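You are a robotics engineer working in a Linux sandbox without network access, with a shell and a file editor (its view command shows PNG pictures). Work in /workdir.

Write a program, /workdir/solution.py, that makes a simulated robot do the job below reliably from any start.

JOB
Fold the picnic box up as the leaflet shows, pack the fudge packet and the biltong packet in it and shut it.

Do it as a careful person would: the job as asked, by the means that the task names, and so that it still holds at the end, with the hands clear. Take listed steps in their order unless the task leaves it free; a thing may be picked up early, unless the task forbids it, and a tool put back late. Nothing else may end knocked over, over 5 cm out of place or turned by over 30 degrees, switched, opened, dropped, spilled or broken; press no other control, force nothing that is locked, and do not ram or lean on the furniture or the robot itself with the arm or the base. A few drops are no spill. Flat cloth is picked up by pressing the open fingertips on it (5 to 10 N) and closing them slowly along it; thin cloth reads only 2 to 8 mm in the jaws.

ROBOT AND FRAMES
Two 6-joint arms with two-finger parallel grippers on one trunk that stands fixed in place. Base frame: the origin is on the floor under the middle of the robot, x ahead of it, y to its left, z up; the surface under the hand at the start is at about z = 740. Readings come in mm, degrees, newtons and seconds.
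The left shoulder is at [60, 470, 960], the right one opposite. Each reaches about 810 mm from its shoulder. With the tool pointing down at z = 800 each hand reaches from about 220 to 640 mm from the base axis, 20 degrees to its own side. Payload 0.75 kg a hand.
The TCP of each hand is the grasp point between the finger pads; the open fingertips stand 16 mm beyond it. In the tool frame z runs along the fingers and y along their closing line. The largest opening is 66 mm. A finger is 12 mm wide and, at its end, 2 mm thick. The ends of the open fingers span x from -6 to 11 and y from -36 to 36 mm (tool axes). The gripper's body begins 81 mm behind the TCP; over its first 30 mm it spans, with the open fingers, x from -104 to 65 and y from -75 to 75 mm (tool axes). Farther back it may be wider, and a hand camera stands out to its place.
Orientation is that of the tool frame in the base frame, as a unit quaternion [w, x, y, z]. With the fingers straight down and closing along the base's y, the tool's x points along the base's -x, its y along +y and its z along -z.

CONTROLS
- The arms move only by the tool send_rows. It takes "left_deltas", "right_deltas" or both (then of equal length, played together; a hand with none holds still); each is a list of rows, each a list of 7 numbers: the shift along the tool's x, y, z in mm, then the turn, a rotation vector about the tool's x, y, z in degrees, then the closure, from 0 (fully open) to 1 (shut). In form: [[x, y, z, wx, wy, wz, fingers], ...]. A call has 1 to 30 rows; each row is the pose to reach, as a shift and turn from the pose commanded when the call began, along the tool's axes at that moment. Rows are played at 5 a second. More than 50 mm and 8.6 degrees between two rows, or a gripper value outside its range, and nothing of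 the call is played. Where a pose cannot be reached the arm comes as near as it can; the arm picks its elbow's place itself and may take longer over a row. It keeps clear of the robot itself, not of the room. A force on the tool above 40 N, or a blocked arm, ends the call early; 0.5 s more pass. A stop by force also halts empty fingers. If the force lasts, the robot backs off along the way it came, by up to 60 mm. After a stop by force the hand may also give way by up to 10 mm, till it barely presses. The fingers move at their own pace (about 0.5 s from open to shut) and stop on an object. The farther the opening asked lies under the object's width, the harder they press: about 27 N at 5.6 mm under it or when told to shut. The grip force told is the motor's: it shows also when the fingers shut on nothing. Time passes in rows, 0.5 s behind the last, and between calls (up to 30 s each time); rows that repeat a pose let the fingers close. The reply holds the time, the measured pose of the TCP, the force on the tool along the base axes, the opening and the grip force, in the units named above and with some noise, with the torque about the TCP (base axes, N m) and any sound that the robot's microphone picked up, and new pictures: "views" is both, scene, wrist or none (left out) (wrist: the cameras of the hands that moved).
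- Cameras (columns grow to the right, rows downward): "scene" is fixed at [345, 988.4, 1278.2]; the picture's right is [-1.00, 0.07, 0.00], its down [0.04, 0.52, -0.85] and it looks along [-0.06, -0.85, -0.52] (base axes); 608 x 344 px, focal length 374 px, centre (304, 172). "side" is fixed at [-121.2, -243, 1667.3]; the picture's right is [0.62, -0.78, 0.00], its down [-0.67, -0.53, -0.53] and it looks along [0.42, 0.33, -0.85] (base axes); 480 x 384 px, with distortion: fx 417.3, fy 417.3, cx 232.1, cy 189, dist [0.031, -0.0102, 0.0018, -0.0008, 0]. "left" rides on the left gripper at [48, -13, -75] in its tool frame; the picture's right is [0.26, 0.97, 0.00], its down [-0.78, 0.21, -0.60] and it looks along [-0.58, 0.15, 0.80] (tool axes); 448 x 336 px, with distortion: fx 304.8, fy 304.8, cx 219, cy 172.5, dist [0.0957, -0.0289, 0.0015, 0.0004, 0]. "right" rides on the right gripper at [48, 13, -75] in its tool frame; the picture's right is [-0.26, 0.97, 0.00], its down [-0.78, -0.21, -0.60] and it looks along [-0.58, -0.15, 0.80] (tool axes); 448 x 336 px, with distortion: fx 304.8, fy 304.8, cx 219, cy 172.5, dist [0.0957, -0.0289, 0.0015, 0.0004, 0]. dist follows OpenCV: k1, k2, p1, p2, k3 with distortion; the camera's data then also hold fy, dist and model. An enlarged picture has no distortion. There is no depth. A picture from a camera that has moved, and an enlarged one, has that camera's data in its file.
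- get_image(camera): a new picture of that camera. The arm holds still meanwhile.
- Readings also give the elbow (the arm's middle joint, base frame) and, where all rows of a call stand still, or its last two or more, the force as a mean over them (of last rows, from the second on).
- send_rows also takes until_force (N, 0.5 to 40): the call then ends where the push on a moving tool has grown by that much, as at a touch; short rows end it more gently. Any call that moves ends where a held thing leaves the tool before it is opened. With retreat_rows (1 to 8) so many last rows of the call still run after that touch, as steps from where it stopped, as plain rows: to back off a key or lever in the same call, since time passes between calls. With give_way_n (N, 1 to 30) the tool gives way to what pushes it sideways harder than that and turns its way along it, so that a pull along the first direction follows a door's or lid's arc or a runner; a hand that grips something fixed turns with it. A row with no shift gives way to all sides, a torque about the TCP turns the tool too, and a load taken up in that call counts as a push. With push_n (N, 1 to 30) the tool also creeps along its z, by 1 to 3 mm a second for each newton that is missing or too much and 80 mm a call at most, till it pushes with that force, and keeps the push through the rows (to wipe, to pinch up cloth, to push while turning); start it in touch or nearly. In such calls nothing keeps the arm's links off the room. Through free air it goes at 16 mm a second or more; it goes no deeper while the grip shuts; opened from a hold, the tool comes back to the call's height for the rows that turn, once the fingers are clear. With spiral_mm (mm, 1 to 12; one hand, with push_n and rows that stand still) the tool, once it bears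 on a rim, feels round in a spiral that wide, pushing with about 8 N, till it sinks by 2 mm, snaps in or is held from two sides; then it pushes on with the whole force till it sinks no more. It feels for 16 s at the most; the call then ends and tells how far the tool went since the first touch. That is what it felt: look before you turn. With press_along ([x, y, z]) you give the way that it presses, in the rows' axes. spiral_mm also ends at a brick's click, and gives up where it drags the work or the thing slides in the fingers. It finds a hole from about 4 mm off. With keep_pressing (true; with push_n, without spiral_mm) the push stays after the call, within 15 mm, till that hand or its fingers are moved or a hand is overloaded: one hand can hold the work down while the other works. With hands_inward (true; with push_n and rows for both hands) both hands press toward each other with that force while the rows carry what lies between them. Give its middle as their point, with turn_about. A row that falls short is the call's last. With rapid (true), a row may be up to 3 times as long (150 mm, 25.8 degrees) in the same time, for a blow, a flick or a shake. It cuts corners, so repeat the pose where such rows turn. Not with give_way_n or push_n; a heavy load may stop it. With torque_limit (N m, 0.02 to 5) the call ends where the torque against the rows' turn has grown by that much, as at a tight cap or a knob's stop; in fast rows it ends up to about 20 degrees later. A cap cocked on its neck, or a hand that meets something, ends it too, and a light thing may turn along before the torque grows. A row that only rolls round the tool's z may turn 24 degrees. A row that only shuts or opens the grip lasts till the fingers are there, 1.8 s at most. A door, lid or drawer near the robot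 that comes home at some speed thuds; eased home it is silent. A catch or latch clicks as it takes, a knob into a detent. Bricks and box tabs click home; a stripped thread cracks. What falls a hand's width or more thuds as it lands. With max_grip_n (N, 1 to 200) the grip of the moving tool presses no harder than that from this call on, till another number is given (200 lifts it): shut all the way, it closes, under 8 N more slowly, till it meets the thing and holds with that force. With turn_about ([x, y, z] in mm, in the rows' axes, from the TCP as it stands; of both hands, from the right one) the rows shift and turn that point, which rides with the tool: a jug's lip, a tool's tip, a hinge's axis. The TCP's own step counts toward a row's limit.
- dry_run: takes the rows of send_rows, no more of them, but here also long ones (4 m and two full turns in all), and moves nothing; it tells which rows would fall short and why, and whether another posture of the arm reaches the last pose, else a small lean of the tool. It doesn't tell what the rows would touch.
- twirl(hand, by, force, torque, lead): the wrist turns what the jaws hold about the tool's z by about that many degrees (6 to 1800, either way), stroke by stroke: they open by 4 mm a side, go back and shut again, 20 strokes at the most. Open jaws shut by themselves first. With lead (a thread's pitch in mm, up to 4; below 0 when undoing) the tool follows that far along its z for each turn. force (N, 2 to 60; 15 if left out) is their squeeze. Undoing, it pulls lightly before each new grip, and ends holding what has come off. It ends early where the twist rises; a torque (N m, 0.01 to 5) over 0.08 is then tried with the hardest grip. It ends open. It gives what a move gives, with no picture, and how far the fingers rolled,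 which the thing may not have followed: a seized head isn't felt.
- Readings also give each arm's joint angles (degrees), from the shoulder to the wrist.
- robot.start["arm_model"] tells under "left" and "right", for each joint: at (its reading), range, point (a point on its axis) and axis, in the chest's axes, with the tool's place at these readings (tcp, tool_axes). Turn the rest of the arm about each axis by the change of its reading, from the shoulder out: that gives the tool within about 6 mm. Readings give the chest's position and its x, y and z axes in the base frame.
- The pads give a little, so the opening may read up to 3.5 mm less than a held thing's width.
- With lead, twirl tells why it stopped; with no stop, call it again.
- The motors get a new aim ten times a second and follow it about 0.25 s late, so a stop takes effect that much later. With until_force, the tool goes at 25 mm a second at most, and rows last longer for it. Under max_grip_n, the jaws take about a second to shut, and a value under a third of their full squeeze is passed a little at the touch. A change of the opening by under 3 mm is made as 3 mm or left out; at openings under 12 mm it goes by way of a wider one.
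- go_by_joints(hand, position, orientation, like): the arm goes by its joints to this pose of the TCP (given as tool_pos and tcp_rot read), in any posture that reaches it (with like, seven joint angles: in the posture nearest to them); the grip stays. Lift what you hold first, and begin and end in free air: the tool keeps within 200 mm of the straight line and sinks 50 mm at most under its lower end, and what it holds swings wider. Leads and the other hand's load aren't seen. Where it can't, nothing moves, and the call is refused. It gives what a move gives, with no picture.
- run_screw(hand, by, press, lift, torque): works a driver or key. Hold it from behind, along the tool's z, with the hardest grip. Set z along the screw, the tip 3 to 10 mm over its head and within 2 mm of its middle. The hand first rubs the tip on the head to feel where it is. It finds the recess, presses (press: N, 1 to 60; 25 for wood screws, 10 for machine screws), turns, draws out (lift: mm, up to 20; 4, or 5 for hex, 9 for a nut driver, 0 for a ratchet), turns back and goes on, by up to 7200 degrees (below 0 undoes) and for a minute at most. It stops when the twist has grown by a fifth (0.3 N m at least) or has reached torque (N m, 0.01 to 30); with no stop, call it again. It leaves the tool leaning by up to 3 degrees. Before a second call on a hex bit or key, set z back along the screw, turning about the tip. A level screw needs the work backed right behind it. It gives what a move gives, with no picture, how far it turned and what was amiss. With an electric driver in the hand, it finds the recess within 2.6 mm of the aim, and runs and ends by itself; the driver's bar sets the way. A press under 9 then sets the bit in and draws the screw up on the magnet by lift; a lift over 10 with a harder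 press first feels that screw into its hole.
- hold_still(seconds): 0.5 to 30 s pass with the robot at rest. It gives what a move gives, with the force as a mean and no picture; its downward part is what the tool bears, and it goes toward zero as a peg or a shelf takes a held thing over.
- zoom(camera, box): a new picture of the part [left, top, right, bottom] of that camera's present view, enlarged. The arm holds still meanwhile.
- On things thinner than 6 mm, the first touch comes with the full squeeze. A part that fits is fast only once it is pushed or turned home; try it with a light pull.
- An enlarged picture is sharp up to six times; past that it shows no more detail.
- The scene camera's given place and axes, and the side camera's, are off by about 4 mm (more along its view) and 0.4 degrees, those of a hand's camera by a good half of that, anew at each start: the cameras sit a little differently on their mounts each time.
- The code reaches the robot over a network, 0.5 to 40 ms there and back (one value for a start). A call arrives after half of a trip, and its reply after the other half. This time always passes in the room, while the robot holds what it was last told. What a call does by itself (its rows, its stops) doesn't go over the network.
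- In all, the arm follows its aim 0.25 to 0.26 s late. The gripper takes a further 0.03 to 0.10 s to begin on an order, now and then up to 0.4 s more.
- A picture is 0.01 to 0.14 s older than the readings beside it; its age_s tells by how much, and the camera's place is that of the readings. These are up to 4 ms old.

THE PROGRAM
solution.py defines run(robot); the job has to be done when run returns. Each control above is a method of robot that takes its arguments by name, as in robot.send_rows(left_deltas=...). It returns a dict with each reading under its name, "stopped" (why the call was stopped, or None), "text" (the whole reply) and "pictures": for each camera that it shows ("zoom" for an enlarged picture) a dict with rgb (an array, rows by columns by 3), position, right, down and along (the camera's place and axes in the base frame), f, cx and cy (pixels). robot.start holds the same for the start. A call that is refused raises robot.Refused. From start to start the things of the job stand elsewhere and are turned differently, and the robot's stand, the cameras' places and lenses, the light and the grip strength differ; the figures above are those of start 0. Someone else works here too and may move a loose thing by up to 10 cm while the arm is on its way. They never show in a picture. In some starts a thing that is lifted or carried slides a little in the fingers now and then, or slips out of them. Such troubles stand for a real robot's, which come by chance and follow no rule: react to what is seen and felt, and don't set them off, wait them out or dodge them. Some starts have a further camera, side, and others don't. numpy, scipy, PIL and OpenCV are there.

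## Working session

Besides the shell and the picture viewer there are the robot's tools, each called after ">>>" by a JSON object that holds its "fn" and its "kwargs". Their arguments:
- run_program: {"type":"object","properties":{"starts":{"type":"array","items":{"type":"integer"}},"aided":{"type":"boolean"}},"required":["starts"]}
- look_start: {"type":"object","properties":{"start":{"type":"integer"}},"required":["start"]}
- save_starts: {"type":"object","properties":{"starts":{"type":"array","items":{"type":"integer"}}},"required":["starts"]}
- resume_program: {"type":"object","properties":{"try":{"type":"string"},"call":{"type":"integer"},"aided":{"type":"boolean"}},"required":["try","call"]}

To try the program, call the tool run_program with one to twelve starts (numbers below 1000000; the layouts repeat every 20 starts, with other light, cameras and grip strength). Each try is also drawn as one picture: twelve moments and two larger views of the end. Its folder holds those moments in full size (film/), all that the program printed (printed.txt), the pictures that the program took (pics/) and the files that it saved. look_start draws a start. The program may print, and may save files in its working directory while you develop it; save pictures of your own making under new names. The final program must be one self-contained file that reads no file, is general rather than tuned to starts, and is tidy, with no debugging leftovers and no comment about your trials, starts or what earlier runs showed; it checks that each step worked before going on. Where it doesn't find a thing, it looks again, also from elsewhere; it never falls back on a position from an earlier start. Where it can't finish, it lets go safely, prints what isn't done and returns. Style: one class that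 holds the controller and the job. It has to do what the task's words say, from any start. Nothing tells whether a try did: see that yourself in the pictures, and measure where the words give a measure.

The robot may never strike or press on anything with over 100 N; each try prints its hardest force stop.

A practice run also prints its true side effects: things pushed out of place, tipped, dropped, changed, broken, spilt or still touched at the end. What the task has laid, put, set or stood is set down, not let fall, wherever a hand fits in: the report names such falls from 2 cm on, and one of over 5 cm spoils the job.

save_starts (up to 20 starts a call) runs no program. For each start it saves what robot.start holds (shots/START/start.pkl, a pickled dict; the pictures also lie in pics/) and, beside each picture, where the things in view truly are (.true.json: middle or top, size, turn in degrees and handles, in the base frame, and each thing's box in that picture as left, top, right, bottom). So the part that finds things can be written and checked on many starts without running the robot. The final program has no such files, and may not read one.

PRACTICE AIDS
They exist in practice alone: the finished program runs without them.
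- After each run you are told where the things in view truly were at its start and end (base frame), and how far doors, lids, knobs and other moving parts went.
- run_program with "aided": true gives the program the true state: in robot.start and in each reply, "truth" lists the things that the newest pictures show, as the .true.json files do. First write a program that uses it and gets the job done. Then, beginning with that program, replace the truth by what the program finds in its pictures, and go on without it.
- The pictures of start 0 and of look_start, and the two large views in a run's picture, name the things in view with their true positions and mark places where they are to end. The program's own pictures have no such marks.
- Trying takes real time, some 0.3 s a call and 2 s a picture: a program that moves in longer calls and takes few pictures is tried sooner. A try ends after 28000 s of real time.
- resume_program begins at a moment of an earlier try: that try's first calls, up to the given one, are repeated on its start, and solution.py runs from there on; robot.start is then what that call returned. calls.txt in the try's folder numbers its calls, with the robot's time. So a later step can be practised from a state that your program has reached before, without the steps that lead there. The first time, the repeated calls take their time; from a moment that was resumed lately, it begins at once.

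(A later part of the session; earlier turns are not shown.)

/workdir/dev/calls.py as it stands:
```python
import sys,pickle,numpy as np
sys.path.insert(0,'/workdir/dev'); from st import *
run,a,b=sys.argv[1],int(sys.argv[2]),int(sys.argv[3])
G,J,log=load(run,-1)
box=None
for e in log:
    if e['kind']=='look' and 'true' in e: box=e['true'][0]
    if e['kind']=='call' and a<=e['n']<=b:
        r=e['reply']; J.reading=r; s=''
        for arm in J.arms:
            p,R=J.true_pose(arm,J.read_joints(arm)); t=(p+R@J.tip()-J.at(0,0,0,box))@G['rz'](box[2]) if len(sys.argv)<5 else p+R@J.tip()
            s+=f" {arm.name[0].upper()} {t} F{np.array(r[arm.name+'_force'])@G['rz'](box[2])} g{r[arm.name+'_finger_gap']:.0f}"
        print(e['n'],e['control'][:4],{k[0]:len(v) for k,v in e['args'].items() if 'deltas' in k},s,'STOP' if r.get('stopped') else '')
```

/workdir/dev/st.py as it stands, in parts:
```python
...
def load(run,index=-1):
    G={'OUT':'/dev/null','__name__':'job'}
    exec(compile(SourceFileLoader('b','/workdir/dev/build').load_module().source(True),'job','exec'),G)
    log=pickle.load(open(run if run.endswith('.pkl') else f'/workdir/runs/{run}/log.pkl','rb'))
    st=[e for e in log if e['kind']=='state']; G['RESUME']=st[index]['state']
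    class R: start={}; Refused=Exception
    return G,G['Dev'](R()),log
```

```bash
cd /workdir; python3 dev/calls.py 056_start1 685 735 w; ls runs/056_start1; cat dev/shots.py | head -40
```

```text
685 send {'r': 1}  L [353.1 257.4 939.7] F[ 2.  -0.3 -0.1] g66 R [383.2 -45.  814.1] F[-3.1 -6.2 -0.5] g49 
686 send {'r': 1}  L [353.1 257.4 939.7] F[ 1.6 -0.4 -1. ] g66 R [383.2 -44.9 814.2] F[-3.6 -5.  -0.9] g49 
687 send {'r': 1}  L [353.1 257.4 939.7] F[ 1.8  0.2 -0.8] g66 R [381.4 -44.4 813.8] F[-3.3 -5.5 -0.7] g49 
688 send {'r': 9}  L [353.  257.5 939.8] F[ 0.9 -0.9 -0.6] g66 R [380.4 -44.7 748.5] F[-0.3 -1.1  2.5] g49 
690 send {'r': 3}  L [353.  257.5 939.8] F[ 2.   0.2 -0.2] g66 R [379.6 -45.4 746. ] F[-1.6 -2.   1. ] g60 
691 send {'r': 6}  L [353.  257.5 939.8] F[ 1.5  0.9 -0.7] g66 R [381.  -44.  828.1] F[ 0.5  0.  -2.6] g60 
692 send {'r': 2}  L [353.  257.5 939.9] F[ 1.4  0.9 -1.2] g66 R [381.3 -43.6 869.1] F[ 1.9  1.2 -2.3] g60 
693 send {'r': 27}  L [353.  257.6 940. ] F[ 0.8 -0.9 -0.9] g66 R [ 381.8 -172.3  983.3] F[ 3.6  2.5 -0.8] g66 
694 send {'r': 8}  L [353.  257.6 940.1] F[ 1.1 -0.4 -0.5] g66 R [ 291.  -377.8  982.7] F[ 3.8  0.1 -0.7] g66 
695 send {'l': 17, 'r': 17}  L [ 321.4  329.9 1074.2] F[-3.6  1.4 -1.8] g66 R [ 319.8 -230.  1076.4] F[-3.  -1.6 -0.8] g66 
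696 send {'l': 15, 'r': 15}  L [ 362.   169.2 1055.9] F[ 3.7 -1.5  0.6] g66 R [ 359.5 -198.2 1058.4] F[3.8 2.1 0.7] g66 
697 send {'l': 27, 'r': 27}  L [ 362.2  430.  1034.3] F[ 2.3 -0.8  0.8] g66 R [ 329.5  -69.2 1035.8] F[-1.5 -2.  -0.4] g66 
698 send {'l': 27, 'r': 27}  L [ 423.3  255.8 1041.3] F[-4.   0.8 -1.5] g66 R [ 280.  -213.5 1044.7] F[2.1 0.  1.4] g66 
699 send {'l': 5, 'r': 5}  L [352.7 256.3 939.8] F[ 2.9 -1.  -0.5] g66 R [ 351.5 -213.2  942.5] F[1.  0.4 2.1] g66 
700 send {'r': 26}  L [352.4 256.6 939.8] F[ 2.5 -0.8 -0.6] g66 R [ 282.4 -246.5  869.9] F[-1.2 -2.1  0.4] g66 
701 send {'r': 4}  L [352.3 256.7 939.8] F[ 2.4 -0.6 -0.2] g66 R [ 280.8 -247.7  801.6] F[0.9 0.7 2.6] g66 
702 send {'r': 1}  L [352.3 256.7 939.8] F[ 1.5 -0.5 -0.6] g66 R [ 281.3 -248.4  799.6] F[-0.7 -0.3  1.8] g66 
703 send {'r': 1}  L [352.3 256.7 939.8] F[ 3.1 -0.1 -0.5] g66 R [ 281.3 -248.5  799.5] F[1.7 0.1 1.5] g66 
704 send {'r': 3}  L [352.3 256.8 939.8] F[ 2.6 -1.2 -0.5] g66 R [ 282.8 -248.2  867.4] F[-0.3 -0.  -1.8] g66 
705 send {'r': 2}  L [352.3 256.8 939.8] F[ 2.5 -0.7  0.1] g66 R [ 280.  -260.7  867.5] F[ 2.2  2.5 -0.3] g66 
706 send {'r': 4}  L [351.9 257.  939.9] F[ 1.5 -0.3 -0.2] g66 R [ 279.1 -261.9  799.9] F[1.3 0.  0.7] g66 
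707 send {'r': 1}  L [351.9 257.  939.9] F[ 2.7 -0.1  0.1] g66 R [ 279.5 -261.6  799.3] F[ 0.5 -0.1  2.1] g66 
708 send {'r': 3}  L [351.9 257.  940. ] F[ 2.1  0.1 -0.7] g66 R [ 279.9 -261.4  867.3] F[ 0.8  0.  -0.8] g66 
709 send {'r': 2}  L [351.9 257.1 940. ] F[ 2.2  0.3 -0.1] g66 R [ 279.4 -283.1  867.6] F[ 1.5  2.7 -0.3] g66 
710 send {'r': 4}  L [351.8 257.1 940. ] F[ 1.6 -0.4  0. ] g66 R [ 278.8 -284.   799.8] F[-0.2  1.2  1.4] g66 
711 send {'r': 1}  L [351.8 257.1 940. ] F[ 1.5 -0.1 -1.1] g66 R [ 278.8 -284.1  799.3] F[0.6 0.8 1.3] g66 
712 send {'r': 3}  L [351.8 257.2 940.1] F[ 2.5 -0.8 -0.2] g66 R [ 279.7 -284.4  867.3] F[-0.1 -0.  -2.2] g66 
713 send {'r': 27}  L [351.8 257.3 940.2] F[ 1.4 -0.2 -0.7] g66 R [ 291.  -413.9  979.4] F[ 3.3 -0.7  0.8] g66 
714 send {'r': 1}  L [351.8 257.3 940.3] F[ 1.7 -0.3 -0.5] g66 R [ 290.9 -413.8  979.5] F[ 2.6 -0.5 -0.6] g66 
715 send {'l': 17, 'r': 17}  L [ 322.1  329.3 1073.8] F[-3.3  2.3 -1.8] g66 R [ 320.5 -229.7 1073.4] F[-2.7 -1.6 -1.7] g66 
716 send {'l': 15, 'r': 15}  L [ 362.7  169.7 1055.6] F[ 4.1 -1.4  1.4] g66 R [ 361.1 -199.  1056.9] F[ 2.9  1.6 -0.1] g66 
717 send {'l': 27, 'r': 27}  L [ 361.6  429.9 1034.9] F[2.  0.  0.7] g66 R [ 330.8  -69.7 1034.4] F[-3.7 -3.  -2.8] g66 
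718 send {'r': 16}  L [ 361.1  430.2 1034.8] F[ 1.8 -1.   0.4] g66 R [ 281.2 -247.1  867.9] F[ 1.9  2.2 -0.5] g66 
719 send {'r': 4}  L [ 361.   430.3 1034.8] F[2.3 0.3 1. ] g66 R [ 280.  -246.8  800.4] F[0.4 0.8 0.6] g66 
720 send {'r': 1}  L [ 360.9  430.  1034.4] F[ 1.5 -0.1  0.6] g66 R [ 278.8 -249.1  798.2] F[0.8 0.1 0.5] g66 
721 send {'r': 1}  L [ 360.9  430.  1034.4] F[ 2.1 -0.3  0.5] g66 R [ 280.7 -248.9  800.1] F[-0.8 -0.  -2.6] g66 
722 send {'r': 1}  L [ 360.8  430.1 1034.4] F[ 1.  -1.3 -0.1] g66 R [ 280.9 -248.8  800.3] F[-0.5  0.3 -2.7] g66 
723 send {'r': 3}  L [ 360.8  430.1 1034.4] F[ 1.9 -0.5  0.2] g66 R [ 279.4 -252.9  774.7] F[0.2 1.1 1.5] g66 
724 send {'r': 4}  L [ 360.7  430.2 1034.4] F[ 2.1 -0.5  0. ] g66 R [ 279.5 -253.6  746.3] F[0.1 1.4 2. ] g66 
725 send {'r': 8}  L [ 360.6  430.3 1034.4] F[1.3 0.2 0.5] g66 R [ 279.1 -255.1  745. ] F[-0.4 -0.3  4.5] g43 
726 send {'r': 5}  L [ 360.9  430.4 1034.5] F[0.8 0.2 0.7] g66 R [ 281.9 -252.9  815.8] F[ 0.9  0.7 -0.9] g14 STOP
727 send {'l': 1, 'r': 1}  L [ 359.4  430.7 1036.1] F[ 1.7  0.1 -0.9] g66 R [ 283.9 -251.6  818.4] F[-0.3 -0.3 -2.1] g0 
729 send {'r': 1}  L [ 359.8  430.6 1037.1] F[ 0.4 -0.9 -0.8] g66 R [ 287.5 -248.1  825.8] F[-0.3  0.3 -2.6] g0 
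730 send {'r': 2}  L [ 359.9  430.7 1037.2] F[ 2.5 -0.9 -0.4] g66 R [ 288.3 -248.4  826.2] F[ 0.4 -0.1 -2.2] g14 
731 send {'r': 4}  L [ 359.9  430.7 1037.4] F[ 2.1 -0.4 -1.2] g66 R [ 288.1 -249.   856.1] F[ 0.1 -0.6 -2.2] g14 
732 go_b {}  L [ 359.3  430.7 1037.4] F[-0.4  0.1 -0.4] g66 R [ 288.1 -249.   856.2] F[-0.5  0.7 -1.8] g14 
733 send {'r': 1}  L [ 359.3  430.7 1037.4] F[-0.7 -1.3 -0.1] g66 R [ 287.3 -249.9  873. ] F[-0.   0.3 -2.6] g14 
734 go_b {}  L [ 359.3  430.7 1037.4] F[-0.3 -0.3  0.1] g66 R [ 287.1 -249.3  873.1] F[1.3 1.3 0.1] g14 
735 send {'r': 27}  L [ 359.4  430.7 1037.4] F[ 0.4 -0.8  0.3] g66 R [ 289.4 -382.9  979. ] F[ 3.2  0.2 -0.9] g66 
calls.txt
film
film.png
log.pkl
out.txt
pics
printed.txt
solution.py
import sys,pickle,numpy as np,cv2
# shots.py RUN:N[,N] ... -> dev/m.png
ims=[]
for a in sys.argv[1:]:
    run,ns=a.split(':'); log=pickle.load(open(f'/workdir/runs/{run}/log.pkl','rb'))
    for n in ns.split(','):
        kind='view' if n[0]=='v' else 'shot'; n=int(n.lstrip('v'))
        es=[e for e in log if e['kind']==kind]; d=min(abs(e['n']-n) for e in es)
        for e in [e for e in es if abs(e['n']-n)==d][:2]:
            im=cv2.imdecode(e['jpg'],1) if kind=='shot' else cv2.imdecode(e['png'],1)[...,::-1]
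            im=cv2.resize(im,(520,380)); cv2.putText(im,f"{run} {e['n']} {e.get('tag',e.get('arm'))}",(5,18),0,.55,(0,255,255),2); ims.append(im)
c=min(3,len(ims)); ims+=[ims[0]*0]*(-len(ims)%c)
cv2.imwrite('/workdir/dev/m.png',np.vstack([np.hstack(ims[i:i+c]) for i in range(0,len(ims),c)]))
```

```bash
cd /workdir; python3 dev/shots.py 056_start1:v694,v703,v707,v722,v743,725; cat runs/056_start1/printed.txt | tail -12 | cut -c1-400; cat src/p4.py | sed -n 1,175p
```

```text
Stopped: the fudge packet is not under the hand. Not done: pack the fudge packet, shut the lid.
    # ---- The model of the box ----

    @staticmethod
    def rim_points(outline):
        """Points along a panel's outline: u, v, the rim's direction and its outward normal."""
        outline = np.array(outline, float)
        outward = np.sign(cv2.contourArea(outline.astype(np.float32), True))
        rows = []
        for start, end in zip(outline, np.roll(outline, -1, 0)):
            length = norm(end - start)
            way = (end - start) / length
            rows += [(*(start + way * s), *way, way[1] * outward, -way[0] * outward) for s in np.arange(3, length - 2.9, 5)]
        return np.array(rows)

    @staticmethod
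    def panel_frames(box, folds):
        """For each panel the rotation and shift that take its flat u, v into the base frame."""
        frames = {"floor": (rz(box[2]), vec(box[0], box[1], TABLE + CARD / 2))}
        for name, (parent, crease, axis, _) in list(PANELS.items())[1:]:
            rotation, shift = frames[parent]
            turned = rotation @ rot(vec(*axis, 0) * folds[name])
            frames[name] = turned, shift + (rotation - turned) @ vec(*crease, 0)
        return frames

    def panels(self, box, folds):
        return [np.array(PANELS[name][3]) @ rotation[:, :2].T + shift
                for name, (rotation, shift) in self.panel_frames(box, folds).items()]

    @staticmethod
    def packet_corners(name, pose, floor=TABLE):
        size = PACKETS[name]
        return [cuboid(size * (-0.5, -0.5, 0), size * (0.5, 0.5, 1)) @ rz(pose[2]).T + (pose[0], pose[1], floor)]

    def at(self, u, v, z, box=None):
        """A point of the box frame in the base frame."""
        x, y, yaw = self.box if box is None else box
        return vec(x, y, TABLE) + rz(yaw) @ vec(u, v, z)

    def way(self, u, v, z=0):
        return rz(self.box[2]) @ vec(u, v, z)

    def tool(self, lean=0, roll=0, turn=0, box=None):
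        """Fingers down and closing along v; then turned about z, rolled toward +u and leant toward -v."""
        return rz((self.box if box is None else box)[2]) @ rx(lean) @ ry(roll) @ rz(turn) @ DOWN

    def arc(self, u, v, outward):
        """The function that gives a point of a panel's outer face from the panel's angle and the distance from its crease."""
        crease = self.at(u, v, CARD / 2)
        return lambda angle, radius: (crease + outward * (radius * cos(angle) + CARD / 2 * sin(angle))
                                      + UP * (radius * sin(angle) - CARD / 2 * cos(angle)))

    def on_lid(self, wall, lid, along, out=0):
        """A point of the lid for these folds: along from its crease and out from its middle plane."""
        slope = wall + lid
        return self.at(0, 91.7 + 53 * cos(wall) + along * cos(slope) + out * sin(slope),
                       CARD / 2 + 53 * sin(wall) + along * sin(slope) - out * cos(slope))

    # ---- Pictures ----

    def camera_pose(self, arm, q, fix=None):
        fix = arm.fix if fix is None else fix
        point, rotation = self.true_pose(arm, q, fix)
        return point + rotation @ (arm.mount[0] + fix[9:12]), rotation @ arm.mount[1] @ rot(fix[12:15])

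    def view_of(self, arm, picture):
        """Sort a hand camera's pixels by their colour, which is taken relative to that of the table."""
        sharp, smooth = (cv2.GaussianBlur(picture["rgb"].astype(np.float32), (0, 0), blur) + 4 for blur in (0.8, 1.6))
        rgb = np.where(smooth.max(2, keepdims=True) < 60, smooth, sharp)
        warm, blue, light = np.log(rgb[..., 0] / rgb[..., 1]), np.log(rgb[..., 2] / rgb[..., 1]), rgb.max(2)
        greenish = (warm < -0.01) & (2 * warm + blue < -0.28) & (blue < -0.03) & (blue > -0.55) & (light > 70) & (light < 245)
        if greenish.mean() > 0.04 or arm.green is None:
            arm.green = np.median(warm[greenish]), np.median(blue[greenish])
        warm, blue, lit = warm - arm.green[0], blue - arm.green[1], light > 48
        hue, glaring = warm + 0.5 * blue, rgb[..., 0] > 250
        colours = {
            "table": np.where(light > 70, (warm < 0.09) & (blue < 0.13) & (blue > -0.2) & ~glaring,
                              (light > 18) & (hue < 0.06) & (blue < 0.02) & (blue > -0.5)),
            "card": np.where(glaring, (warm > 0.06) & (warm < 0.66) & (blue < -0.03) & (blue > -0.22),
                             (light > 28) & (warm > 0.24) & (hue > 0.14) & (hue < np.where(lit, 0.45, 0.36)) & (blue > -0.62)
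                             & (warm < 0.66) & (blue < np.where(light > 90, -0.03, -0.12))),
            "white": (light > 150) & (warm > 0.07) & (warm < 0.34) & (blue > 0.06),
            "ground": lit & (warm > 0.6) & (blue < -0.45) & (blue < -0.6 * warm),
            "fudge": (light > 80) & (warm > 0.08) & (blue < -0.3) & (blue < 0.1 - 2.2 * warm),
            "biltong": lit & (warm > 0.62) & (blue > -0.22 * warm),
        }
        free = np.ones(light.shape, np.uint8)
        for finger in (1, -1):
            pixels = self.project(picture, (FINGER * (1, finger, 1) - arm.mount[0]) @ arm.mount[1])
            cv2.fillConvexPoly(free, cv2.convexHull(np.stack(pixels, 1).astype(np.int32)), 0)
        colours = {name: cv2.morphologyEx(mask * free, cv2.MORPH_OPEN, np.ones((3, 3))).astype(np.float32) for name, mask in colours.items()}
        q = self.read_joints(arm)
        view = SimpleNamespace(arm=arm, q=q, lens=picture, colours=colours, tint=(sharp[..., 0] - sharp[..., 1]) / (sharp.sum(2) + 40))
        view.eye, view.axes = self.camera_pose(arm, q)
        return view

    @staticmethod
    def project(lens, rays):
        """The columns and rows of directions given in a camera's axes."""
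        x, y = (rays[..., i] / np.maximum(rays[..., 2], 1e-3) for i in (0, 1))
        k1, k2, p1, p2, k3 = lens.get("dist", (0, 0, 0, 0, 0))
        r2 = np.minimum(x * x + y * y, 1.5)
        scale = 1 + r2 * (k1 + r2 * (k2 + r2 * k3))
        column = lens["cx"] - 0.5 + lens["f"] * (x * scale + 2 * p1 * x * y + p2 * (r2 + 2 * x * x))
        row = lens["cy"] - 0.5 + lens.get("fy", lens["f"]) * (y * scale + p1 * (r2 + 2 * y * y) + 2 * p2 * x * y)
        return [np.clip(a, -9999, 9999).astype(np.float32) for a in (column, row)]

    def sample(self, view, image, places):
        """What an image of this view shows at places (x, y) of the table; 0 outside the picture and behind the shelf."""
        rays = (np.concatenate([places, np.full_like(places[..., :1], TABLE)], -1) - view.eye) @ view.axes
        hidden = self.shadow(view.eye, vec((SHELF_FRONT + 3, 0, SHELF_BOTTOM), (SHELF_FRONT + 3, 0, SHELF_TOP)))[:, 0].max()
        return cv2.remap(image, *self.project(view.lens, rays), cv2.INTER_LINEAR) * (places[..., 0] > hidden)

    def on_table(self, places):
        return (self.edge_x + 6 < places[..., 0]) & (places[..., 0] < self.leaflet_x) & (places[..., 1] > self.end_y + 6)

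    @staticmethod
    def shadow(eye, points):
        """The places of the table that these points hide from an eye."""
        return eye[:2] + (points[:, :2] - eye[:2]) * ((eye[2] - TABLE) / np.maximum(eye[2] - points[:, 2], 20))[:, None]

    @staticmethod
    def grid(corner, shape, cell):
        return np.stack(np.meshgrid(np.arange(shape[1]), np.arange(shape[0])), -1) * float(cell) + corner

    @staticmethod
    def paint(outlines, corner, shape, cell):
        mask = np.zeros(shape, np.uint8)
        for outline in outlines:
            cv2.fillConvexPoly(mask, cv2.convexHull(np.round((outline - corner) / cell * 16).astype(np.int32)), 1, shift=4)
        return mask

    @staticmethod
    def evidence(view, thing):
        """For each pixel: +1 where it speaks for this thing, below 0 where it speaks against it."""
        colours = view.colours
        if thing == "card":
            return colours["card"] - colours["table"] - 0.5 * (colours["ground"] + colours["white"])
        own = cv2.morphologyEx(colours[thing], cv2.MORPH_CLOSE, np.ones((9, 9)))
        return own - (1 - own) * (colours["table"] + colours["ground"] + 0.5 * colours["card"])

    def match(self, views, thing, solids, guess, reach, turns, cell):
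        """The pose (x, y, yaw) near a guess at which a shape covers most of its colour, and that area."""
        steps = int(reach / cell)
        shapes = [[[self.shadow(view.eye, solid) for solid in solids(guess + (0, 0, turn))] for turn in turns] for view in views]
        extent = np.vstack([outline for by_view in shapes for shape in by_view for outline in shape])
        corner = extent.min(0) - cell
        size = tuple(((extent.max(0) - corner) / cell + 2).astype(int)[::-1])
        places = self.grid(corner - steps * cell, np.add(size, 2 * steps), cell)
        scores = 0
        for view, by_view in zip(views, shapes):
            seen = self.sample(view, self.evidence(view, thing), places)
            scores = scores + np.array([cv2.matchTemplate(seen, self.paint(shape, corner, size, cell).astype(np.float32), cv2.TM_CCORR)
                                        for shape in by_view]) * cell ** 2
        offsets = np.arange(-steps, steps + 1) * cell
        scores -= np.hypot(offsets, offsets[:, None]) + np.abs(turns)[:, None, None] * 0.5
        weights = np.exp((scores - scores.max()) / (12 * cell)) * (scores > scores.max() - 36 * cell)
        turn, row, column = np.unravel_index(scores.argmax(), scores.shape)
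        near = np.ix_(*(np.arange(max(i - 3, 0), min(i + 4, n)) for i, n in zip((turn, row, column), scores.shape)))
        weights = weights[near] / weights[near].sum()
        return guess + [(weights * a).sum() for a in (offsets[near[2]], offsets[near[1]], np.asarray(turns)[near[0]])], scores.max()

    def edges(self, view, box, folds, reach):
        """Where the picture shows card against table near the outline that the model throws on the table."""
        frames = self.panel_frames(box, folds)
        corner = box[:2] - 600
        covered = self.paint([self.shadow(view.eye, panel) for panel in self.panels(box, folds)], corner, (1200, 1200), 1)
        found = []
        for name, (rotation, shift) in frames.items():
            rim = self.rims[name]
            eye = rotation.T @ (view.eye - shift)
            rim_hidden = ((eye[:2] - rim[:, :2]) * rim[:, 4:6]).sum(1) < 0
            local = np.c_[rim[:, :2], rim_hidden * np.sign(eye[2]) * CARD / 2]
            points = local @ rotation.T + shift
            places = self.shadow(view.eye, points)
            along, out = (self.shadow(view.eye, points + rim[:, i:i + 2] @ rotation[:, :2].T) - places for i in (2, 4))
```

View /workdir/dev/m.png

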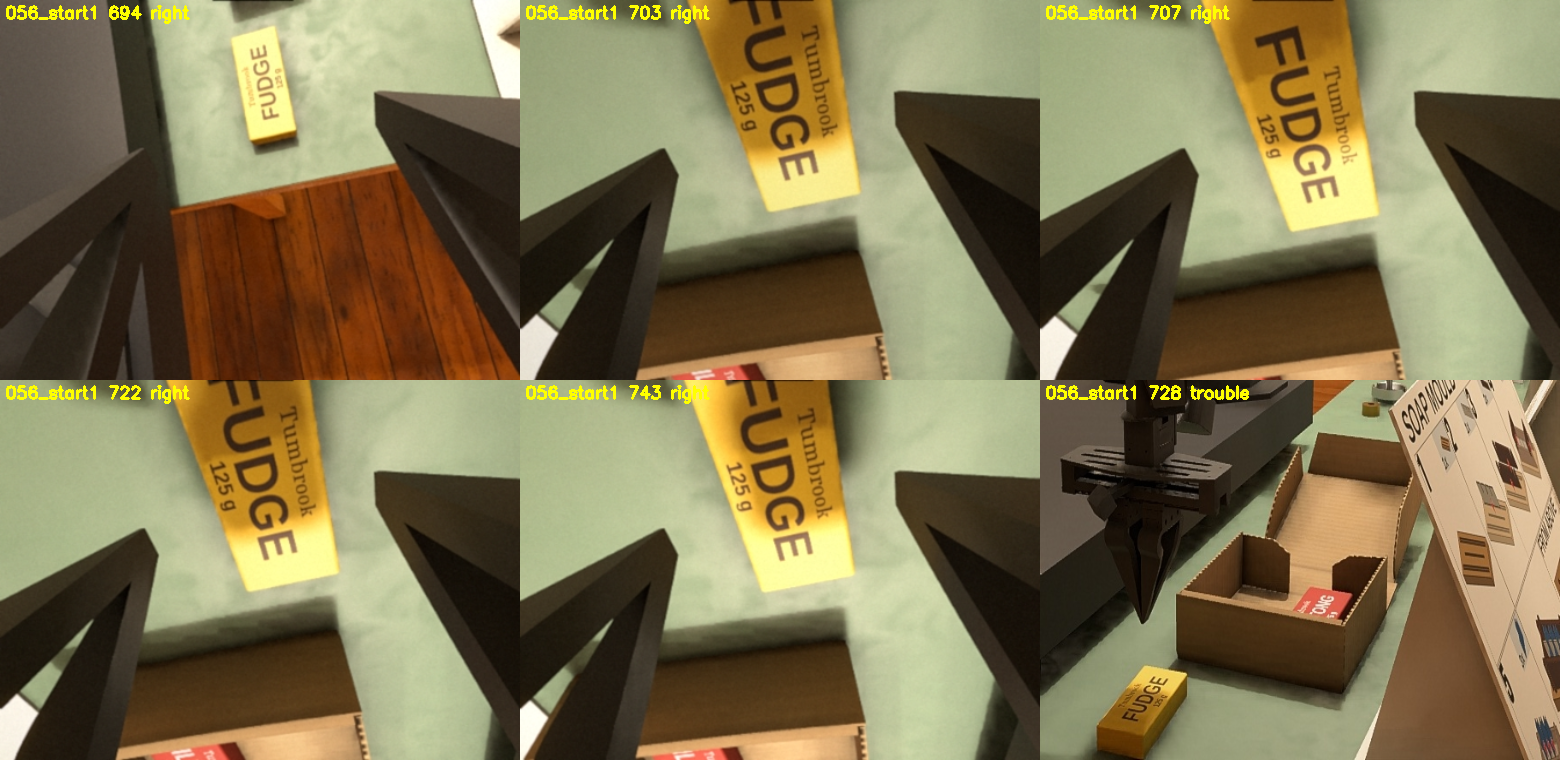

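```bash
cd /workdir; awk -F'[][]' '$2>=8 && $2<=84' runs/056_start1/out.txt | cut -c1-200 | sed 's/| fs.*//' | head -60; awk -F'[][]' '$2>=351 && $2<=464' runs/056_start1/out.txt | sed 's/| fs.*//' | cut -c1-200 | head -60; cat dev/st.py | head -30
```

```text
[8] t=24 calibrate [0.9 1.6 1.2 0.7 1.1 0.9 0.9 1.1 1.3 2.0] [278.1 183.9 18.5]
[8] t=24 packet biltong [393.9 -141.9 -61.9] 24946.9 ERR [-0.4 -0.9 -0.9] z 751.0 tilt 0
[8] t=24 packet fudge [288.2 -225.7 -78.0] 13533.6 ERR [-1.3 0.4 -0.0] z 751.0 tilt 0
[8] t=24 real=71 STEP clear the working area |  [0.0 0.0 0.0]
[9] t=30 packet biltong [392.1 -140.2 -61.7] 5276.3 ERR [-2.3 0.8 -0.8] z 751.0 tilt 0
[13] t=45 packet fudge [288.2 -226.7 -78.0] 18670.5 ERR [-1.3 -0.6 -0.0] z 751.0 tilt 0
[18] t=51 packet biltong [393.1 -140.1 -60.8] 5633.6 ERR [-1.3 0.9 0.2] z 751.0 tilt 0
[22] t=58 gripped R + [28.9 -339.9 4.5] - [-18.6 -349.2 4.6] err [-0.8 -0.8 -1.4] F [-0.5 0.5 2.8] gap 48.4 gf 4.4 |  [0.0 0.0 0.0]
[24] STOP stopped in row 1 (right hand): the held thing left the tool; the commanded pose is now the measured one
[29] t=65 TROUBLE the biltong packet is not between the fingers |  [0.0 0.0 0.0]
[36] t=74 packet biltong [391.2 -140.5 -61.2] 3362.0 ERR [-2.2 2.5 -0.3] z 751.0 tilt 0
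[40] t=89 packet fudge [288.2 -226.7 -78.0] 17064.3 ERR [-1.2 -0.6 -0.0] z 751.0 tilt 0
[44] t=95 packet biltong [391.3 -142.2 -61.2] 5716.8 ERR [-2.1 0.8 -0.2] z 751.0 tilt 0
[47] t=101 gripped R + [26.9 -341.6 4.2] - [-20.5 -350.2 4.5] err [-0.4 -0.8 -1.6] F [0.2 0.9 4.7] gap 48.2 gf 6.0 |  [0.0 0.0 0.0]
[50] t=105 carried R + [-15.9 -399.5 35.2] - [-31.3 -445.1 35.0] err [0.1 -0.0 -0.9] F [4.0 2.0 -2.4] gap 48.1 gf 5.8 |  [0.0 0.0 0.0]
[52] t=107 set down R + [-15.9 -400.7 5.5] - [-31.0 -446.4 5.4] err [0.2 -1.3 0.4] F [0.8 0.2 0.7] gap 48.1 gf 6.0 |  [0.0 0.0 0.0]
[55] t=113 packet biltong [389.3 -223.8 -0.1] 3671.9 ERR [-3.2 2.2 -0.1] z 751.0 tilt 0
[59] t=128 packet fudge [289.2 -227.4 -78.0] 19388.3 ERR [-0.2 -1.3 -0.0] z 751.0 tilt 0
[64] t=136 packet fudge [288.8 -231.8 -78.0] 3299.2 ERR [-0.7 -5.7 -0.0] z 751.0 tilt 0
[68] t=143 gripped R + [-144.9 -397.1 4.4] - [-101.6 -401.6 4.3] err [-1.1 -1.9 -1.7] F [1.6 1.3 3.5] gap 43.6 gf 5.2 |  [0.0 0.0 0.0]
[71] t=145 carried R + [-159.0 -408.9 35.8] - [-116.9 -423.3 35.6] err [-0.4 -0.4 -0.3] F [3.0 2.4 -2.6] gap 44.5 gf 0.1 |  [0.0 0.0 0.0]
[72] STOP stopped in row 2 (right hand): the held thing left the tool; the commanded pose is now the measured one
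[74] t=148 set down R + [-134.4 -411.9 18.8] - [-130.7 -413.2 18.9] err [4.9 3.2 13.9] F [-8.1 -3.0 30.6] gap 4.0 gf 3.0 |  [0.0 0.0 0.0]
[79] t=159 packet biltong [389.5 -224.8 -0.0] 2833.8 ERR [-2.9 1.2 -0.1] z 751.0 tilt 0
[84] t=175 packet fudge [273.0 -246.0 87.5] 19224.9 ERR [-1.5 -0.8 0.5] z 749.0 tilt 0
[84] t=175 real=370 STEP bring the blank into reach |  [0.0 0.0 0.0]
      moved biltong packet [395.0, -142.0, 751.0] -61.0 -> [395.0, -142.0, 780.0] -61.0 tilt 0
      moved biltong packet [395.0, -142.0, 780.0] -61.0 -> [394.0, -223.0, 780.0] 0.0 tilt 0
      moved biltong packet [394.0, -223.0, 782.0] 0.0 -> [395.0, -224.0, 752.0] 0.0 tilt 1
      moved picnic box [362.0, 120.0, 741.0] 8.0 -> [369.0, 119.0, 741.0] 7.0 tilt 0
      moved picnic box [369.0, 118.0, 741.0] 7.0 -> [325.0, 107.0, 742.0] 7.0 tilt 0
      moved picnic box [356.0, 123.0, 742.0] 4.0 -> [357.0, 136.0, 742.0] 3.0 tilt 0
[351] t=644 fit [356.8 133.5 3.5] 456 0.0 5.1 [0.2 0.2 0.0] (98.2 89.3)
[351] look ok [356.8 133.5 3.5] err [0.3 0.4 0.2] fbe:-3 nbe:5 ffe:-3 nfe:8 | true fs:92 ns:90 fbe:101 nbe:93 ffe:101 nfe:92
[351] t=644 real=1741 STEP clear the working area 
[355] t=661 packet biltong [392.5 -225.8 -0.0] 21602.4 ERR [0.8 -0.9 0.1] z 751.0 tilt 0
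[359] t=678 packet fudge [275.0 -245.9 87.5] 17821.9 ERR [1.3 -2.2 0.7] z 749.0 tilt 0
[362] t=684 packet fudge [272.3 -262.5 86.8] 3032.9 ERR [-1.3 -18.8 -0.1] z 749.0 tilt 0
[367] t=688 packet fudge [270.9 -288.0 86.5] 2915.3 ERR [-2.8 -44.3 -0.4] z 749.0 tilt 0
[377] t=712 packet fudge [274.9 -245.9 86.6] 17911.9 ERR [1.2 -2.2 -0.3] z 749.0 tilt 0
[380] t=718 packet fudge [273.1 -258.4 86.7] 3189.5 ERR [-0.5 -14.7 -0.2] z 749.0 tilt 0
[381] t=718 TROUBLE the fudge packet is not under the hand 
[385] t=727 packet biltong [391.6 -225.0 -0.1] 3380.6 ERR [-0.1 -0.1 -0.0] z 751.0 tilt 0
[389] t=742 packet fudge [275.1 -245.4 86.7] 19331.2 ERR [1.5 -1.7 -0.2] z 749.0 tilt 0
[392] t=748 packet fudge [273.0 -260.1 86.7] 3131.5 ERR [-0.7 -16.4 -0.2] z 749.0 tilt 0
[396] t=752 packet fudge [272.7 -256.3 86.7] 3180.3 ERR [-0.9 -12.7 -0.2] z 749.0 tilt 0
[399] t=758 gripped R + [-126.1 -383.9 4.2] - [-82.7 -388.7 4.0] err [-1.2 -1.6 -1.9] F [0.9 -0.1 1.8] gap 43.7 gf 4.9 
[401] t=760 carried R + [-117.2 -381.5 35.6] - [-73.5 -383.5 35.5] err [0.4 0.3 -0.4] F [-1.9 -1.1 -0.2] gap 43.7 gf 4.5 
[403] t=761 set down R + [-118.1 -383.2 4.2] - [-74.5 -385.0 4.1] err [-0.5 -1.3 -0.8] F [1.0 -0.1 2.5] gap 43.7 gf 5.0 
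[407] t=771 packet biltong [391.7 -224.7 -0.2] 5083.8 ERR [0.0 0.3 -0.0] z 751.0 tilt 0
[411] t=786 packet fudge [282.0 -242.0 90.2] 18139.9 ERR [1.3 -1.3 -0.7] z 749.0 tilt 0
[414] t=792 packet fudge [280.2 -270.3 90.2] 3055.2 ERR [-0.5 -29.6 -0.7] z 749.0 tilt 0
[418] t=796 packet fudge [280.2 -272.1 90.2] 2756.5 ERR [-0.5 -31.4 -0.7] z 749.0 tilt 0
[421] t=802 gripped R + [-119.3 -402.4 4.4] - [-75.7 -404.4 4.2] err [-1.0 -2.5 -1.7] F [-0.6 1.6 3.6] gap 43.6 gf 6.2 
[426] t=806 carried R + [-118.7 -382.1 35.1] - [-75.4 -384.1 35.0] err [-1.2 -0.3 -0.9] F [1.7 1.4 -2.9] gap 43.4 gf 5.2 
[428] t=807 set down R + [-119.6 -384.4 5.1] - [-76.3 -386.4 4.9] err [-2.1 -2.6 0.0] F [-0.3 0.3 0.8] gap 43.4 gf 5.6 
[432] t=817 packet biltong [391.8 -224.9 -0.2] 3106.0 ERR [0.1 0.0 -0.0] z 751.0 tilt 0
[436] t=832 packet fudge [280.0 -223.4 90.0] 15381.1 ERR [0.3 -0.7 0.1] z 749.0 tilt 0
[442] t=840 packet fudge [279.8 -233.3 90.0] 3517.0 ERR [0.1 -10.6 0.1] z 749.0 tilt 0
[447] t=844 packet fudge [279.6 -228.9 90.0] 3519.3 ERR [-0.1 -6.2 0.1] z 749.0 tilt 0
[451] t=851 gripped R + [-119.3 -358.1 4.0] - [-75.7 -360.3 3.8] err [-2.6 -1.5 -2.1] F [1.0 0.0 4.3] gap 43.6 gf 5.0 
[454] t=854 carried R + [-118.0 -381.0 35.4] - [-74.4 -383.2 35.3] err [-0.4 0.7 -0.7] F [-0.1 0.2 -3.8] gap 43.6 gf 4.6 
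[456] t=855 set down R + [-119.7 -383.0 5.6] - [-76.1 -384.8 5.4] err [-2.1 -1.1 0.5] F [0.5 -0.5 0.5] gap 43.6 gf 5.0 
[460] t=865 packet biltong [391.4 -225.2 -0.1] 4495.9 ERR [-0.3 -0.2 0.0] z 751.0 tilt 0
[464] t=879 packet fudge [280.0 -248.6 90.0] 18885.1 ERR [0.3 -1.9 0.1] z 749.0 tilt 0
[464] t=879 real=2214 STEP roll the front wall over the ears 
      moved picnic box [359.0, 135.0, 741.0] 3.0 -> [344.0, 57.0, 742.0] -2.0 tilt 0
      moved picnic box [357.0, -81.0, 741.0] -4.0 -> [356.0, -79.0, 763.0] -4.0 tilt 12
      moved picnic box [356.0, -79.0, 762.0] -4.0 -> [355.0, -81.0, 741.0] -4.0 tilt 0
      moved picnic box [355.0, -80.0, 741.0] -4.0 -> [356.0, -47.0, 742.0] -1.0 tilt 0
      moved biltong packet [395.0, -226.0, 751.0] 0.0 -> [396.0, -226.0, 818.0] 0.0 tilt 0
      moved biltong packet [396.0, -226.0, 818.0] 0.0 -> [386.0, -45.0, 820.0] 90.0 tilt 0
      moved biltong packet [385.0, -43.0, 819.0] 90.0 -> [384.0, -43.0, 754.0] 90.0 tilt 0
# load a logged state into a Dev job (offline)
import sys,pickle,numpy as np
from importlib.machinery import SourceFileLoader
np.set_printoptions(precision=1,suppress=True,linewidth=200)
def load(run,index=-1):
    G={'OUT':'/dev/null','__name__':'job'}
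    exec(compile(SourceFileLoader('b','/workdir/dev/build').load_module().source(True),'job','exec'),G)
    log=pickle.load(open(run if run.endswith('.pkl') else f'/workdir/runs/{run}/log.pkl','rb'))
    st=[e for e in log if e['kind']=='state']; G['RESUME']=st[index]['state']
    class R: start={}; Refused=Exception
    return G,G['Dev'](R()),log
```

```bash
cd /workdir; python3 - <<'E'
import pickle
log=pickle.load(open('runs/056_start1/log.pkl','rb'))
ks={}
for e in log: ks.setdefault(e['kind'],e)
for k,e in ks.items(): print(k,list(e.keys()))
for e in log:
    if e['kind']=='call' and e['n'] in (23,24,25,71,72,73,725,726,727):
        r=e['reply']; print(e['n'],{k:v for k,v in e['args'].items() if 'deltas' not in k},{k:r[k] for k in r if k in('stopped','heard','right_finger_gap','right_grasp_force','time')}); print('   ',[ [round(x,1) for x in row] for row in e['args'].get('right_deltas',[])][:8])
E
cat runs/056_start1/calls.txt | sed -n 722,730p | cut -c1-200
```

```text
call ['kind', 'n', 'control', 'args', 'cmd', 'reply']
view ['kind', 'n', 'step', 'arm', 'q', 'fix', 'mount', 'green', 'gap', 'lens', 'png', 'truth', 'fresh', 'gauge', 'box', 'folds', 'packets', 'table', 'caller']
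calibrate ['kind', 'n', 'views', 'ok']
state ['kind', 'n', 'step', 'index', 'state']
shot ['kind', 'n', 'tag', 'step', 'jpg']
look ['kind', 'new', 'n', 'step', 'views', 'box', 'folds', 'expected', 'clicked', 'creased', 'ok', 'got', 'true', 'fresh']
23 {} {'stopped': None, 'time': 58.9, 'right_finger_gap': 46.3, 'right_grasp_force': 0.1}
    [[np.float32(2.0), np.float32(6.1), np.float32(-27.0), np.float32(-1.3), np.float32(0.4), np.float32(-0.0), np.float32(1.0)], [np.float32(3.2), np.float32(9.8), np.float32(-45.0), np.float32(-1.9), np.float32(0.6), np.float32(-0.1), np.float32(1.0)]]
24 {} {'stopped': 'stopped in row 1 (right hand): the held thing left the tool; the commanded pose is now the measured one', 'time': 60.6, 'right_finger_gap': 17.5, 'right_grasp_force': 0.1}
    [[np.float32(-8.7), np.float32(-8.9), np.float32(3.5), np.float32(0.6), np.float32(-0.2), np.float32(-6.1), np.float32(1.0)], [np.float32(-16.0), np.float32(-13.0), np.float32(3.4), np.float32(0.6), np.float32(-0.2), np.float32(-12.1), np.float32(1.0)], [np.float32(-23.3), np.float32(-17.2), np.float32(3.3), np.float32(0.7), np.float32(-0.2), np.float32(-18.2), np.float32(1.0)], [np.float32(-30.6), np.float32(-21.3), np.float32(3.2), np.float32(0.7), np.float32(-0.3), np.float32(-24.3), np.float32(1.0)], [np.float32(-37.8), np.float32(-25.4), np.float32(3.0), np.float32(0.7), np.float32(-0.3), np.float32(-30.3), np.float32(1.0)], [np.float32(-45.1), np.float32(-29.6), np.float32(2.9), np.float32(0.8), np.float32(-0.3), np.float32(-36.4), np.float32(1.0)], [np.float32(-52.3), np.float32(-33.8), np.float32(2.7), np.float32(0.8), np.float32(-0.3), np.float32(-42.5), np.float32(1.0)], [np.float32(-59.5), np.float32(-38.0), np.float32(2.5), np.float32(0.9), np.float32(-0.3), np.float32(-48.6), np.float32(1.0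)]]
25 {} {'stopped': None, 'time': 63.2, 'right_finger_gap': 0.0, 'right_grasp_force': 3.8}
    [[np.float32(-3.3), np.float32(1.8), np.float32(-6.9), np.float32(-1.1), np.float32(0.0), np.float32(-4.5), np.float32(1.0)], [np.float32(-14.6), np.float32(-2.9), np.float32(-12.9), np.float32(-1.7), np.float32(-0.0), np.float32(-10.7), np.float32(1.0)], [np.float32(-21.8), np.float32(-7.2), np.float32(-12.8), np.float32(-1.6), np.float32(-0.2), np.float32(-16.8), np.float32(1.0)], [np.float32(-29.0), np.float32(-11.5), np.float32(-12.7), np.float32(-1.6), np.float32(-0.3), np.float32(-22.8), np.float32(1.0)], [np.float32(-36.1), np.float32(-15.9), np.float32(-12.6), np.float32(-1.6), np.float32(-0.5), np.float32(-28.9), np.float32(1.0)], [np.float32(-43.2), np.float32(-20.2), np.float32(-12.6), np.float32(-1.5), np.float32(-0.6), np.float32(-35.0), np.float32(1.0)], [np.float32(-50.3), np.float32(-24.6), np.float32(-12.5), np.float32(-1.5), np.float32(-0.8), np.float32(-41.0), np.float32(1.0)], [np.float32(-57.4), np.float32(-28.9), np.float32(-12.5), np.float32(-1.4), np.float32(-0.9), np.float32(-47.1), np.float32(1.0)]]
71 {} {'stopped': None, 'time': 145.3, 'right_finger_gap': 44.5, 'right_grasp_force': 0.1}
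    [[np.float32(0.4), np.float32(1.4), np.float32(-1.3), np.float32(-0.3), np.float32(0.0), np.float32(0.3), np.float32(1.0)]]
72 {} {'stopped': 'stopped in row 2 (right hand): the held thing left the tool; the commanded pose is now the measured one', 'time': 146.8, 'right_finger_gap': 24.1, 'right_grasp_force': 0.0}
    [[np.float32(1.5), np.float32(1.2), np.float32(12.4), np.float32(-0.4), np.float32(0.4), np.float32(0.0), np.float32(1.0)], [np.float32(1.9), np.float32(1.4), np.float32(20.5), np.float32(-0.4), np.float32(0.4), np.float32(0.0), np.float32(1.0)], [np.float32(2.2), np.float32(1.6), np.float32(28.6), np.float32(-0.4), np.float32(0.5), np.float32(0.0), np.float32(1.0)], [np.float32(3.0), np.float32(2.1), np.float32(36.1), np.float32(-0.4), np.float32(0.5), np.float32(0.0), np.float32(1.0)]]
73 {} {'stopped': None, 'time': 147.9, 'right_finger_gap': 4.0, 'right_grasp_force': 3.0}
    [[np.float32(-4.0), np.float32(-4.8), np.float32(-5.0), np.float32(0.5), np.float32(-0.8), np.float32(0.3), np.float32(1.0)], [np.float32(-1.3), np.float32(-2.4), np.float32(8.1), np.float32(0.0), np.float32(-0.2), np.float32(0.4), np.float32(1.0)], [np.float32(0.3), np.float32(-0.9), np.float32(16.0), np.float32(-0.2), np.float32(-0.0), np.float32(0.4), np.float32(1.0)]]
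725 {'max_grip_n': 5.5} {'stopped': None, 'time': 1392.0, 'right_finger_gap': 43.4, 'right_grasp_force': 5.8}
    [[np.float32(0.0), np.float32(0.0), np.float32(0.0), np.float32(0.0), np.float32(0.0), np.float32(0.0), np.float32(1.0)], [np.float32(0.0), np.float32(0.0), np.float32(0.0), np.float32(0.0), np.float32(0.0), np.float32(0.0), np.float32(1.0)], [np.float32(0.0), np.float32(0.0), np.float32(0.0), np.float32(0.0), np.float32(0.0), np.float32(0.0), np.float32(1.0)], [np.float32(0.0), np.float32(0.0), np.float32(0.0), np.float32(0.0), np.float32(0.0), np.float32(0.0), np.float32(1.0)], [np.float32(0.0), np.float32(0.0), np.float32(0.0), np.float32(0.0), np.float32(0.0), np.float32(0.0), np.float32(1.0)], [np.float32(0.0), np.float32(0.0), np.float32(0.0), np.float32(0.0), np.float32(0.0), np.float32(0.0), np.float32(1.0)], [np.float32(0.0), np.float32(0.0), np.float32(0.0), np.float32(0.0), np.float32(0.0), np.float32(0.0), np.float32(1.0)], [np.float32(0.0), np.float32(0.0), np.float32(0.0), np.float32(0.0), np.float32(0.0), np.float32(0.0), np.float32(1.0)]]
726 {} {'stopped': 'stopped in row 5 (right hand): the held thing left the tool; the commanded pose is now the measured one', 'time': 1395.2, 'right_finger_gap': 14.0, 'right_grasp_force': 0.0}
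    [[np.float32(-3.0), np.float32(-2.9), np.float32(-18.8), np.float32(0.6), np.float32(-0.6), np.float32(-0.0), np.float32(1.0)], [np.float32(-6.9), np.float32(-6.6), np.float32(-34.7), np.float32(1.0), np.float32(-1.1), np.float32(-0.0), np.float32(1.0)], [np.float32(-7.1), np.float32(-6.7), np.float32(-48.8), np.float32(1.1), np.float32(-1.1), np.float32(-0.0), np.float32(1.0)], [np.float32(-7.2), np.float32(-6.8), np.float32(-62.9), np.float32(1.1), np.float32(-1.2), np.float32(-0.0), np.float32(1.0)], [np.float32(-7.4), np.float32(-6.9), np.float32(-76.9), np.float32(1.1), np.float32(-1.2), np.float32(-0.0), np.float32(1.0)]]
727 {} {'stopped': None, 'time': 1396.0, 'right_finger_gap': 0.0, 'right_grasp_force': 0.1}
    [[np.float32(-5.1), np.float32(-6.2), np.float32(-8.4), np.float32(1.5), np.float32(-1.2), np.float32(0.1), np.float32(1.0)]]
722 1385.8 s send_rows
723 1387.0 s send_rows
724 1388.3 s send_rows
725 1392.0 s send_rows
726 1395.2 s send_rows
727 1396.0 s send_rows
728 1396.0 s zoom
729 1396.8 s send_rows
730 1397.7 s send_rows
```

```bash
cd /workdir; cat dev/vl.py | head -60; python3 - <<'E'
import pickle,cv2,numpy as np
log=pickle.load(open('runs/056_start1/log.pkl','rb'))
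for e in log:
    if e['kind']=='view' and e['n'] in (694,703):
        im=cv2.imdecode(e['png'],1); print(e['n'],im.shape,e['green'])
        pts=[(225,80),(215,45),(240,100)] if e['n']==694 else [(255,175),(270,165),(280,150),(230,160),(265,20),(175,30),(330,150),(350,40)]
        for x,y in pts:
            p=im[y-1:y+2,x-1:x+2].reshape(-1,3).mean(0)+4; print((x,y),p.round(),round(np.log(p[0]/p[1])-e['green'][0],2),round(np.log(p[2]/p[1])-e['green'][1],2))
E
```

```text
#!/usr/bin/env python3
"""vl.py eval RUN... : replay all looks;  vl.py show RUN:N ... : picture of the views with the true model"""
import os; os.environ['OMP_NUM_THREADS']=os.environ['OPENBLAS_NUM_THREADS']='1'
import sys,pickle,time,glob,numpy as np,cv2
sys.path.insert(0,'/workdir/dev'); import st
from types import SimpleNamespace as NS
cv2.setNumThreads(1)
def views_of(G,J,log,idx):
    out=[]
    for i in idx:
        e=log[i]; arm=J.left if e['arm']=='left' else J.right; arm.fix=e['fix']; arm.mount=e['mount']; arm.green=e['green']
        J.read_joints=lambda a,q=e['q']: q
        pic=dict(e['lens'],rgb=cv2.imdecode(e['png'],1)); J.leaflet_x,J.edge_x,J.end_y=e['table']; J.packets=dict(e['packets'])
        v=G['PicnicBoxJob'].view_of(J,arm,pic); v.rgb=pic['rgb']; v.index=i; out.append(v)
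    return out
def prime(G,J,e):
    J.box,J.folds,J.expected,J.clicked,J.creased=e['box'].copy(),dict(e['folds']),dict(e['expected']),e['clicked'],set(e['creased'])
    if 'hook' in globals(): hook(G,J,e)
def hook(G,J,e):
    if not e.get('new'):
        if J.clicked: J.folds.update(G['LOCKED']); J.expected={k:v for k,v in J.expected.items() if k not in G['LOCKED']}
        if 'true' in e and 'near side' in J.expected and 'side' in e['step'] and e['true'][1]['near side']<50: J.expected={'near side':15}
def overlay(G,J,v,box,folds,im,col):
    for P in J.panels(box,folds):
        P=np.concatenate([np.linspace(a,b,6) for a,b in zip(P,np.roll(P,-1,0))]); r=(P-v.eye)@v.axes
        if (r[:,2]>10).all(): cv2.polylines(im,[np.round(np.stack(J.project(v.lens,r),1)*8).astype(np.int32)],True,col,1,cv2.LINE_AA,3)
def classes(v):
    im=np.zeros(v.rgb.shape,np.uint8)
    for n,c in dict(table=(0,130,0),card=(60,150,220),white=(255,255,255),ground=(0,0,150),fudge=(0,255,255),biltong=(200,0,200)).items(): im[v.colours[n]>0]=c
    return im
def evalrun(run):
    G,J,log=st.load(run); out=[]
    for k,e in enumerate(log):
        if e['kind']!='look' or 'true' not in e or (ONLY and not any(o in e['step'] for o in ONLY)): continue
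        V=views_of(G,J,log,e['views']); prime(G,J,e); notes=[]; J.note=lambda *a: notes.append(a)
        t=time.time(); ok=G['PicnicBoxJob'].read_box(J,V); box,folds=e['true']
        out.append(dict(run=run,n=e['n'],step=e['step'],nv=len(V),ok=ok,err=J.box-box,d={n:J.folds[n]-folds[n] for n in folds},true=folds,notes=notes,t=time.time()-t,exp=e['expected'],prior=e['box']-box))
    return out
ONLY=[a[1:] for a in sys.argv if a[0]=='+']
def report(R):
    G=st.load(R[0]['run'])[0]; fmt,angles=G['fmt'],G['angles']; nb=nf=0
    for r in R:
        e,d=r['err'],r['d']; bad=r['ok'] and (np.hypot(*e[:2])>4 or abs(e[2])>1.5 or max(abs(x)-6*('ear' in n) for n,x in d.items())>8)
        nb+=bad; nf+=not r['ok']
        if bad or not r['ok']: print(r['run'][-12:].replace('_start',':'),r['n'],f"v{r['nv']}",r['step'][-14:],'BAD '+fmt(e)+' '+angles({n:x for n,x in d.items() if abs(x)>5}) if bad else 'FAIL '+' '.join(fmt(a[2:]) for a in r['notes'] if a[0]=='fit')[:130])
    E=np.array([r['err'] for r in R if r['ok']]); print(len(R),'looks, bad',nb,'failed',nf,'rms',np.sqrt((E**2).mean(0)).round(2),'max',abs(E).max(0),f"{np.mean([r['t'] for r in R]):.2f}s")
if __name__=='__main__':
    args=[a for a in sys.argv[2:] if a[0]!='+']
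    if sys.argv[1]=='eval':
        from multiprocessing import Pool
        runs=[os.path.basename(p) for a in args for p in sorted(glob.glob(f'/workdir/runs/{a}'))]
        R=sum(Pool(2).map(evalrun,runs,1),[]); pickle.dump(R,open('/tmp/vl.pkl','wb')); report(R)
    else:
        rows=[]
        for a in args:
            run,ns=a.split(':'); G,J,log=st.load(run)
            for n in ns.split(','):
                e=min((e for e in log if e['kind']=='look'),key=lambda e:abs(e['n']-int(n))); V=views_of(G,J,log,e['views']); prime(G,J,e); J.note=lambda *a: print(*map(G['fmt'],a))
                ok=G['PicnicBoxJob'].read_box(J,V); print(run,e['n'],ok,G['angles'](e['expected']),'| got',J.box,G['angles'](J.folds),'| true',e.get('true',[0])[0],G['angles'](e['true'][1]) if 'true' in e else ''); row=[]
                for v in V[-2:]:
694 (336, 448, 3) (np.float32(-0.038309947), np.float32(-0.24192783))
(225, 80) [229. 205. 130.] 0.15 -0.21
(215, 45) [230. 214. 139.] 0.11 -0.19
(240, 100) [246. 236. 146.] 0.08 -0.23
703 (336, 448, 3) (np.float32(-0.050579436), np.float32(-0.24889983))
(255, 175) [254. 242. 150.] 0.1 -0.23
(270, 165) [255. 241. 148.] 0.11 -0.24
(280, 150) [255. 241. 147.] 0.11 -0.25
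(230, 160) [242. 220. 138.] 0.14 -0.22
(265, 20) [180. 129.  35.] 0.38 -1.04
(175, 30) [147.  98.  22.] 0.46 -1.23
(330, 150) [180. 187. 147.] 0.01 0.01
(350, 40) [186. 191. 152.] 0.02 0.02
```

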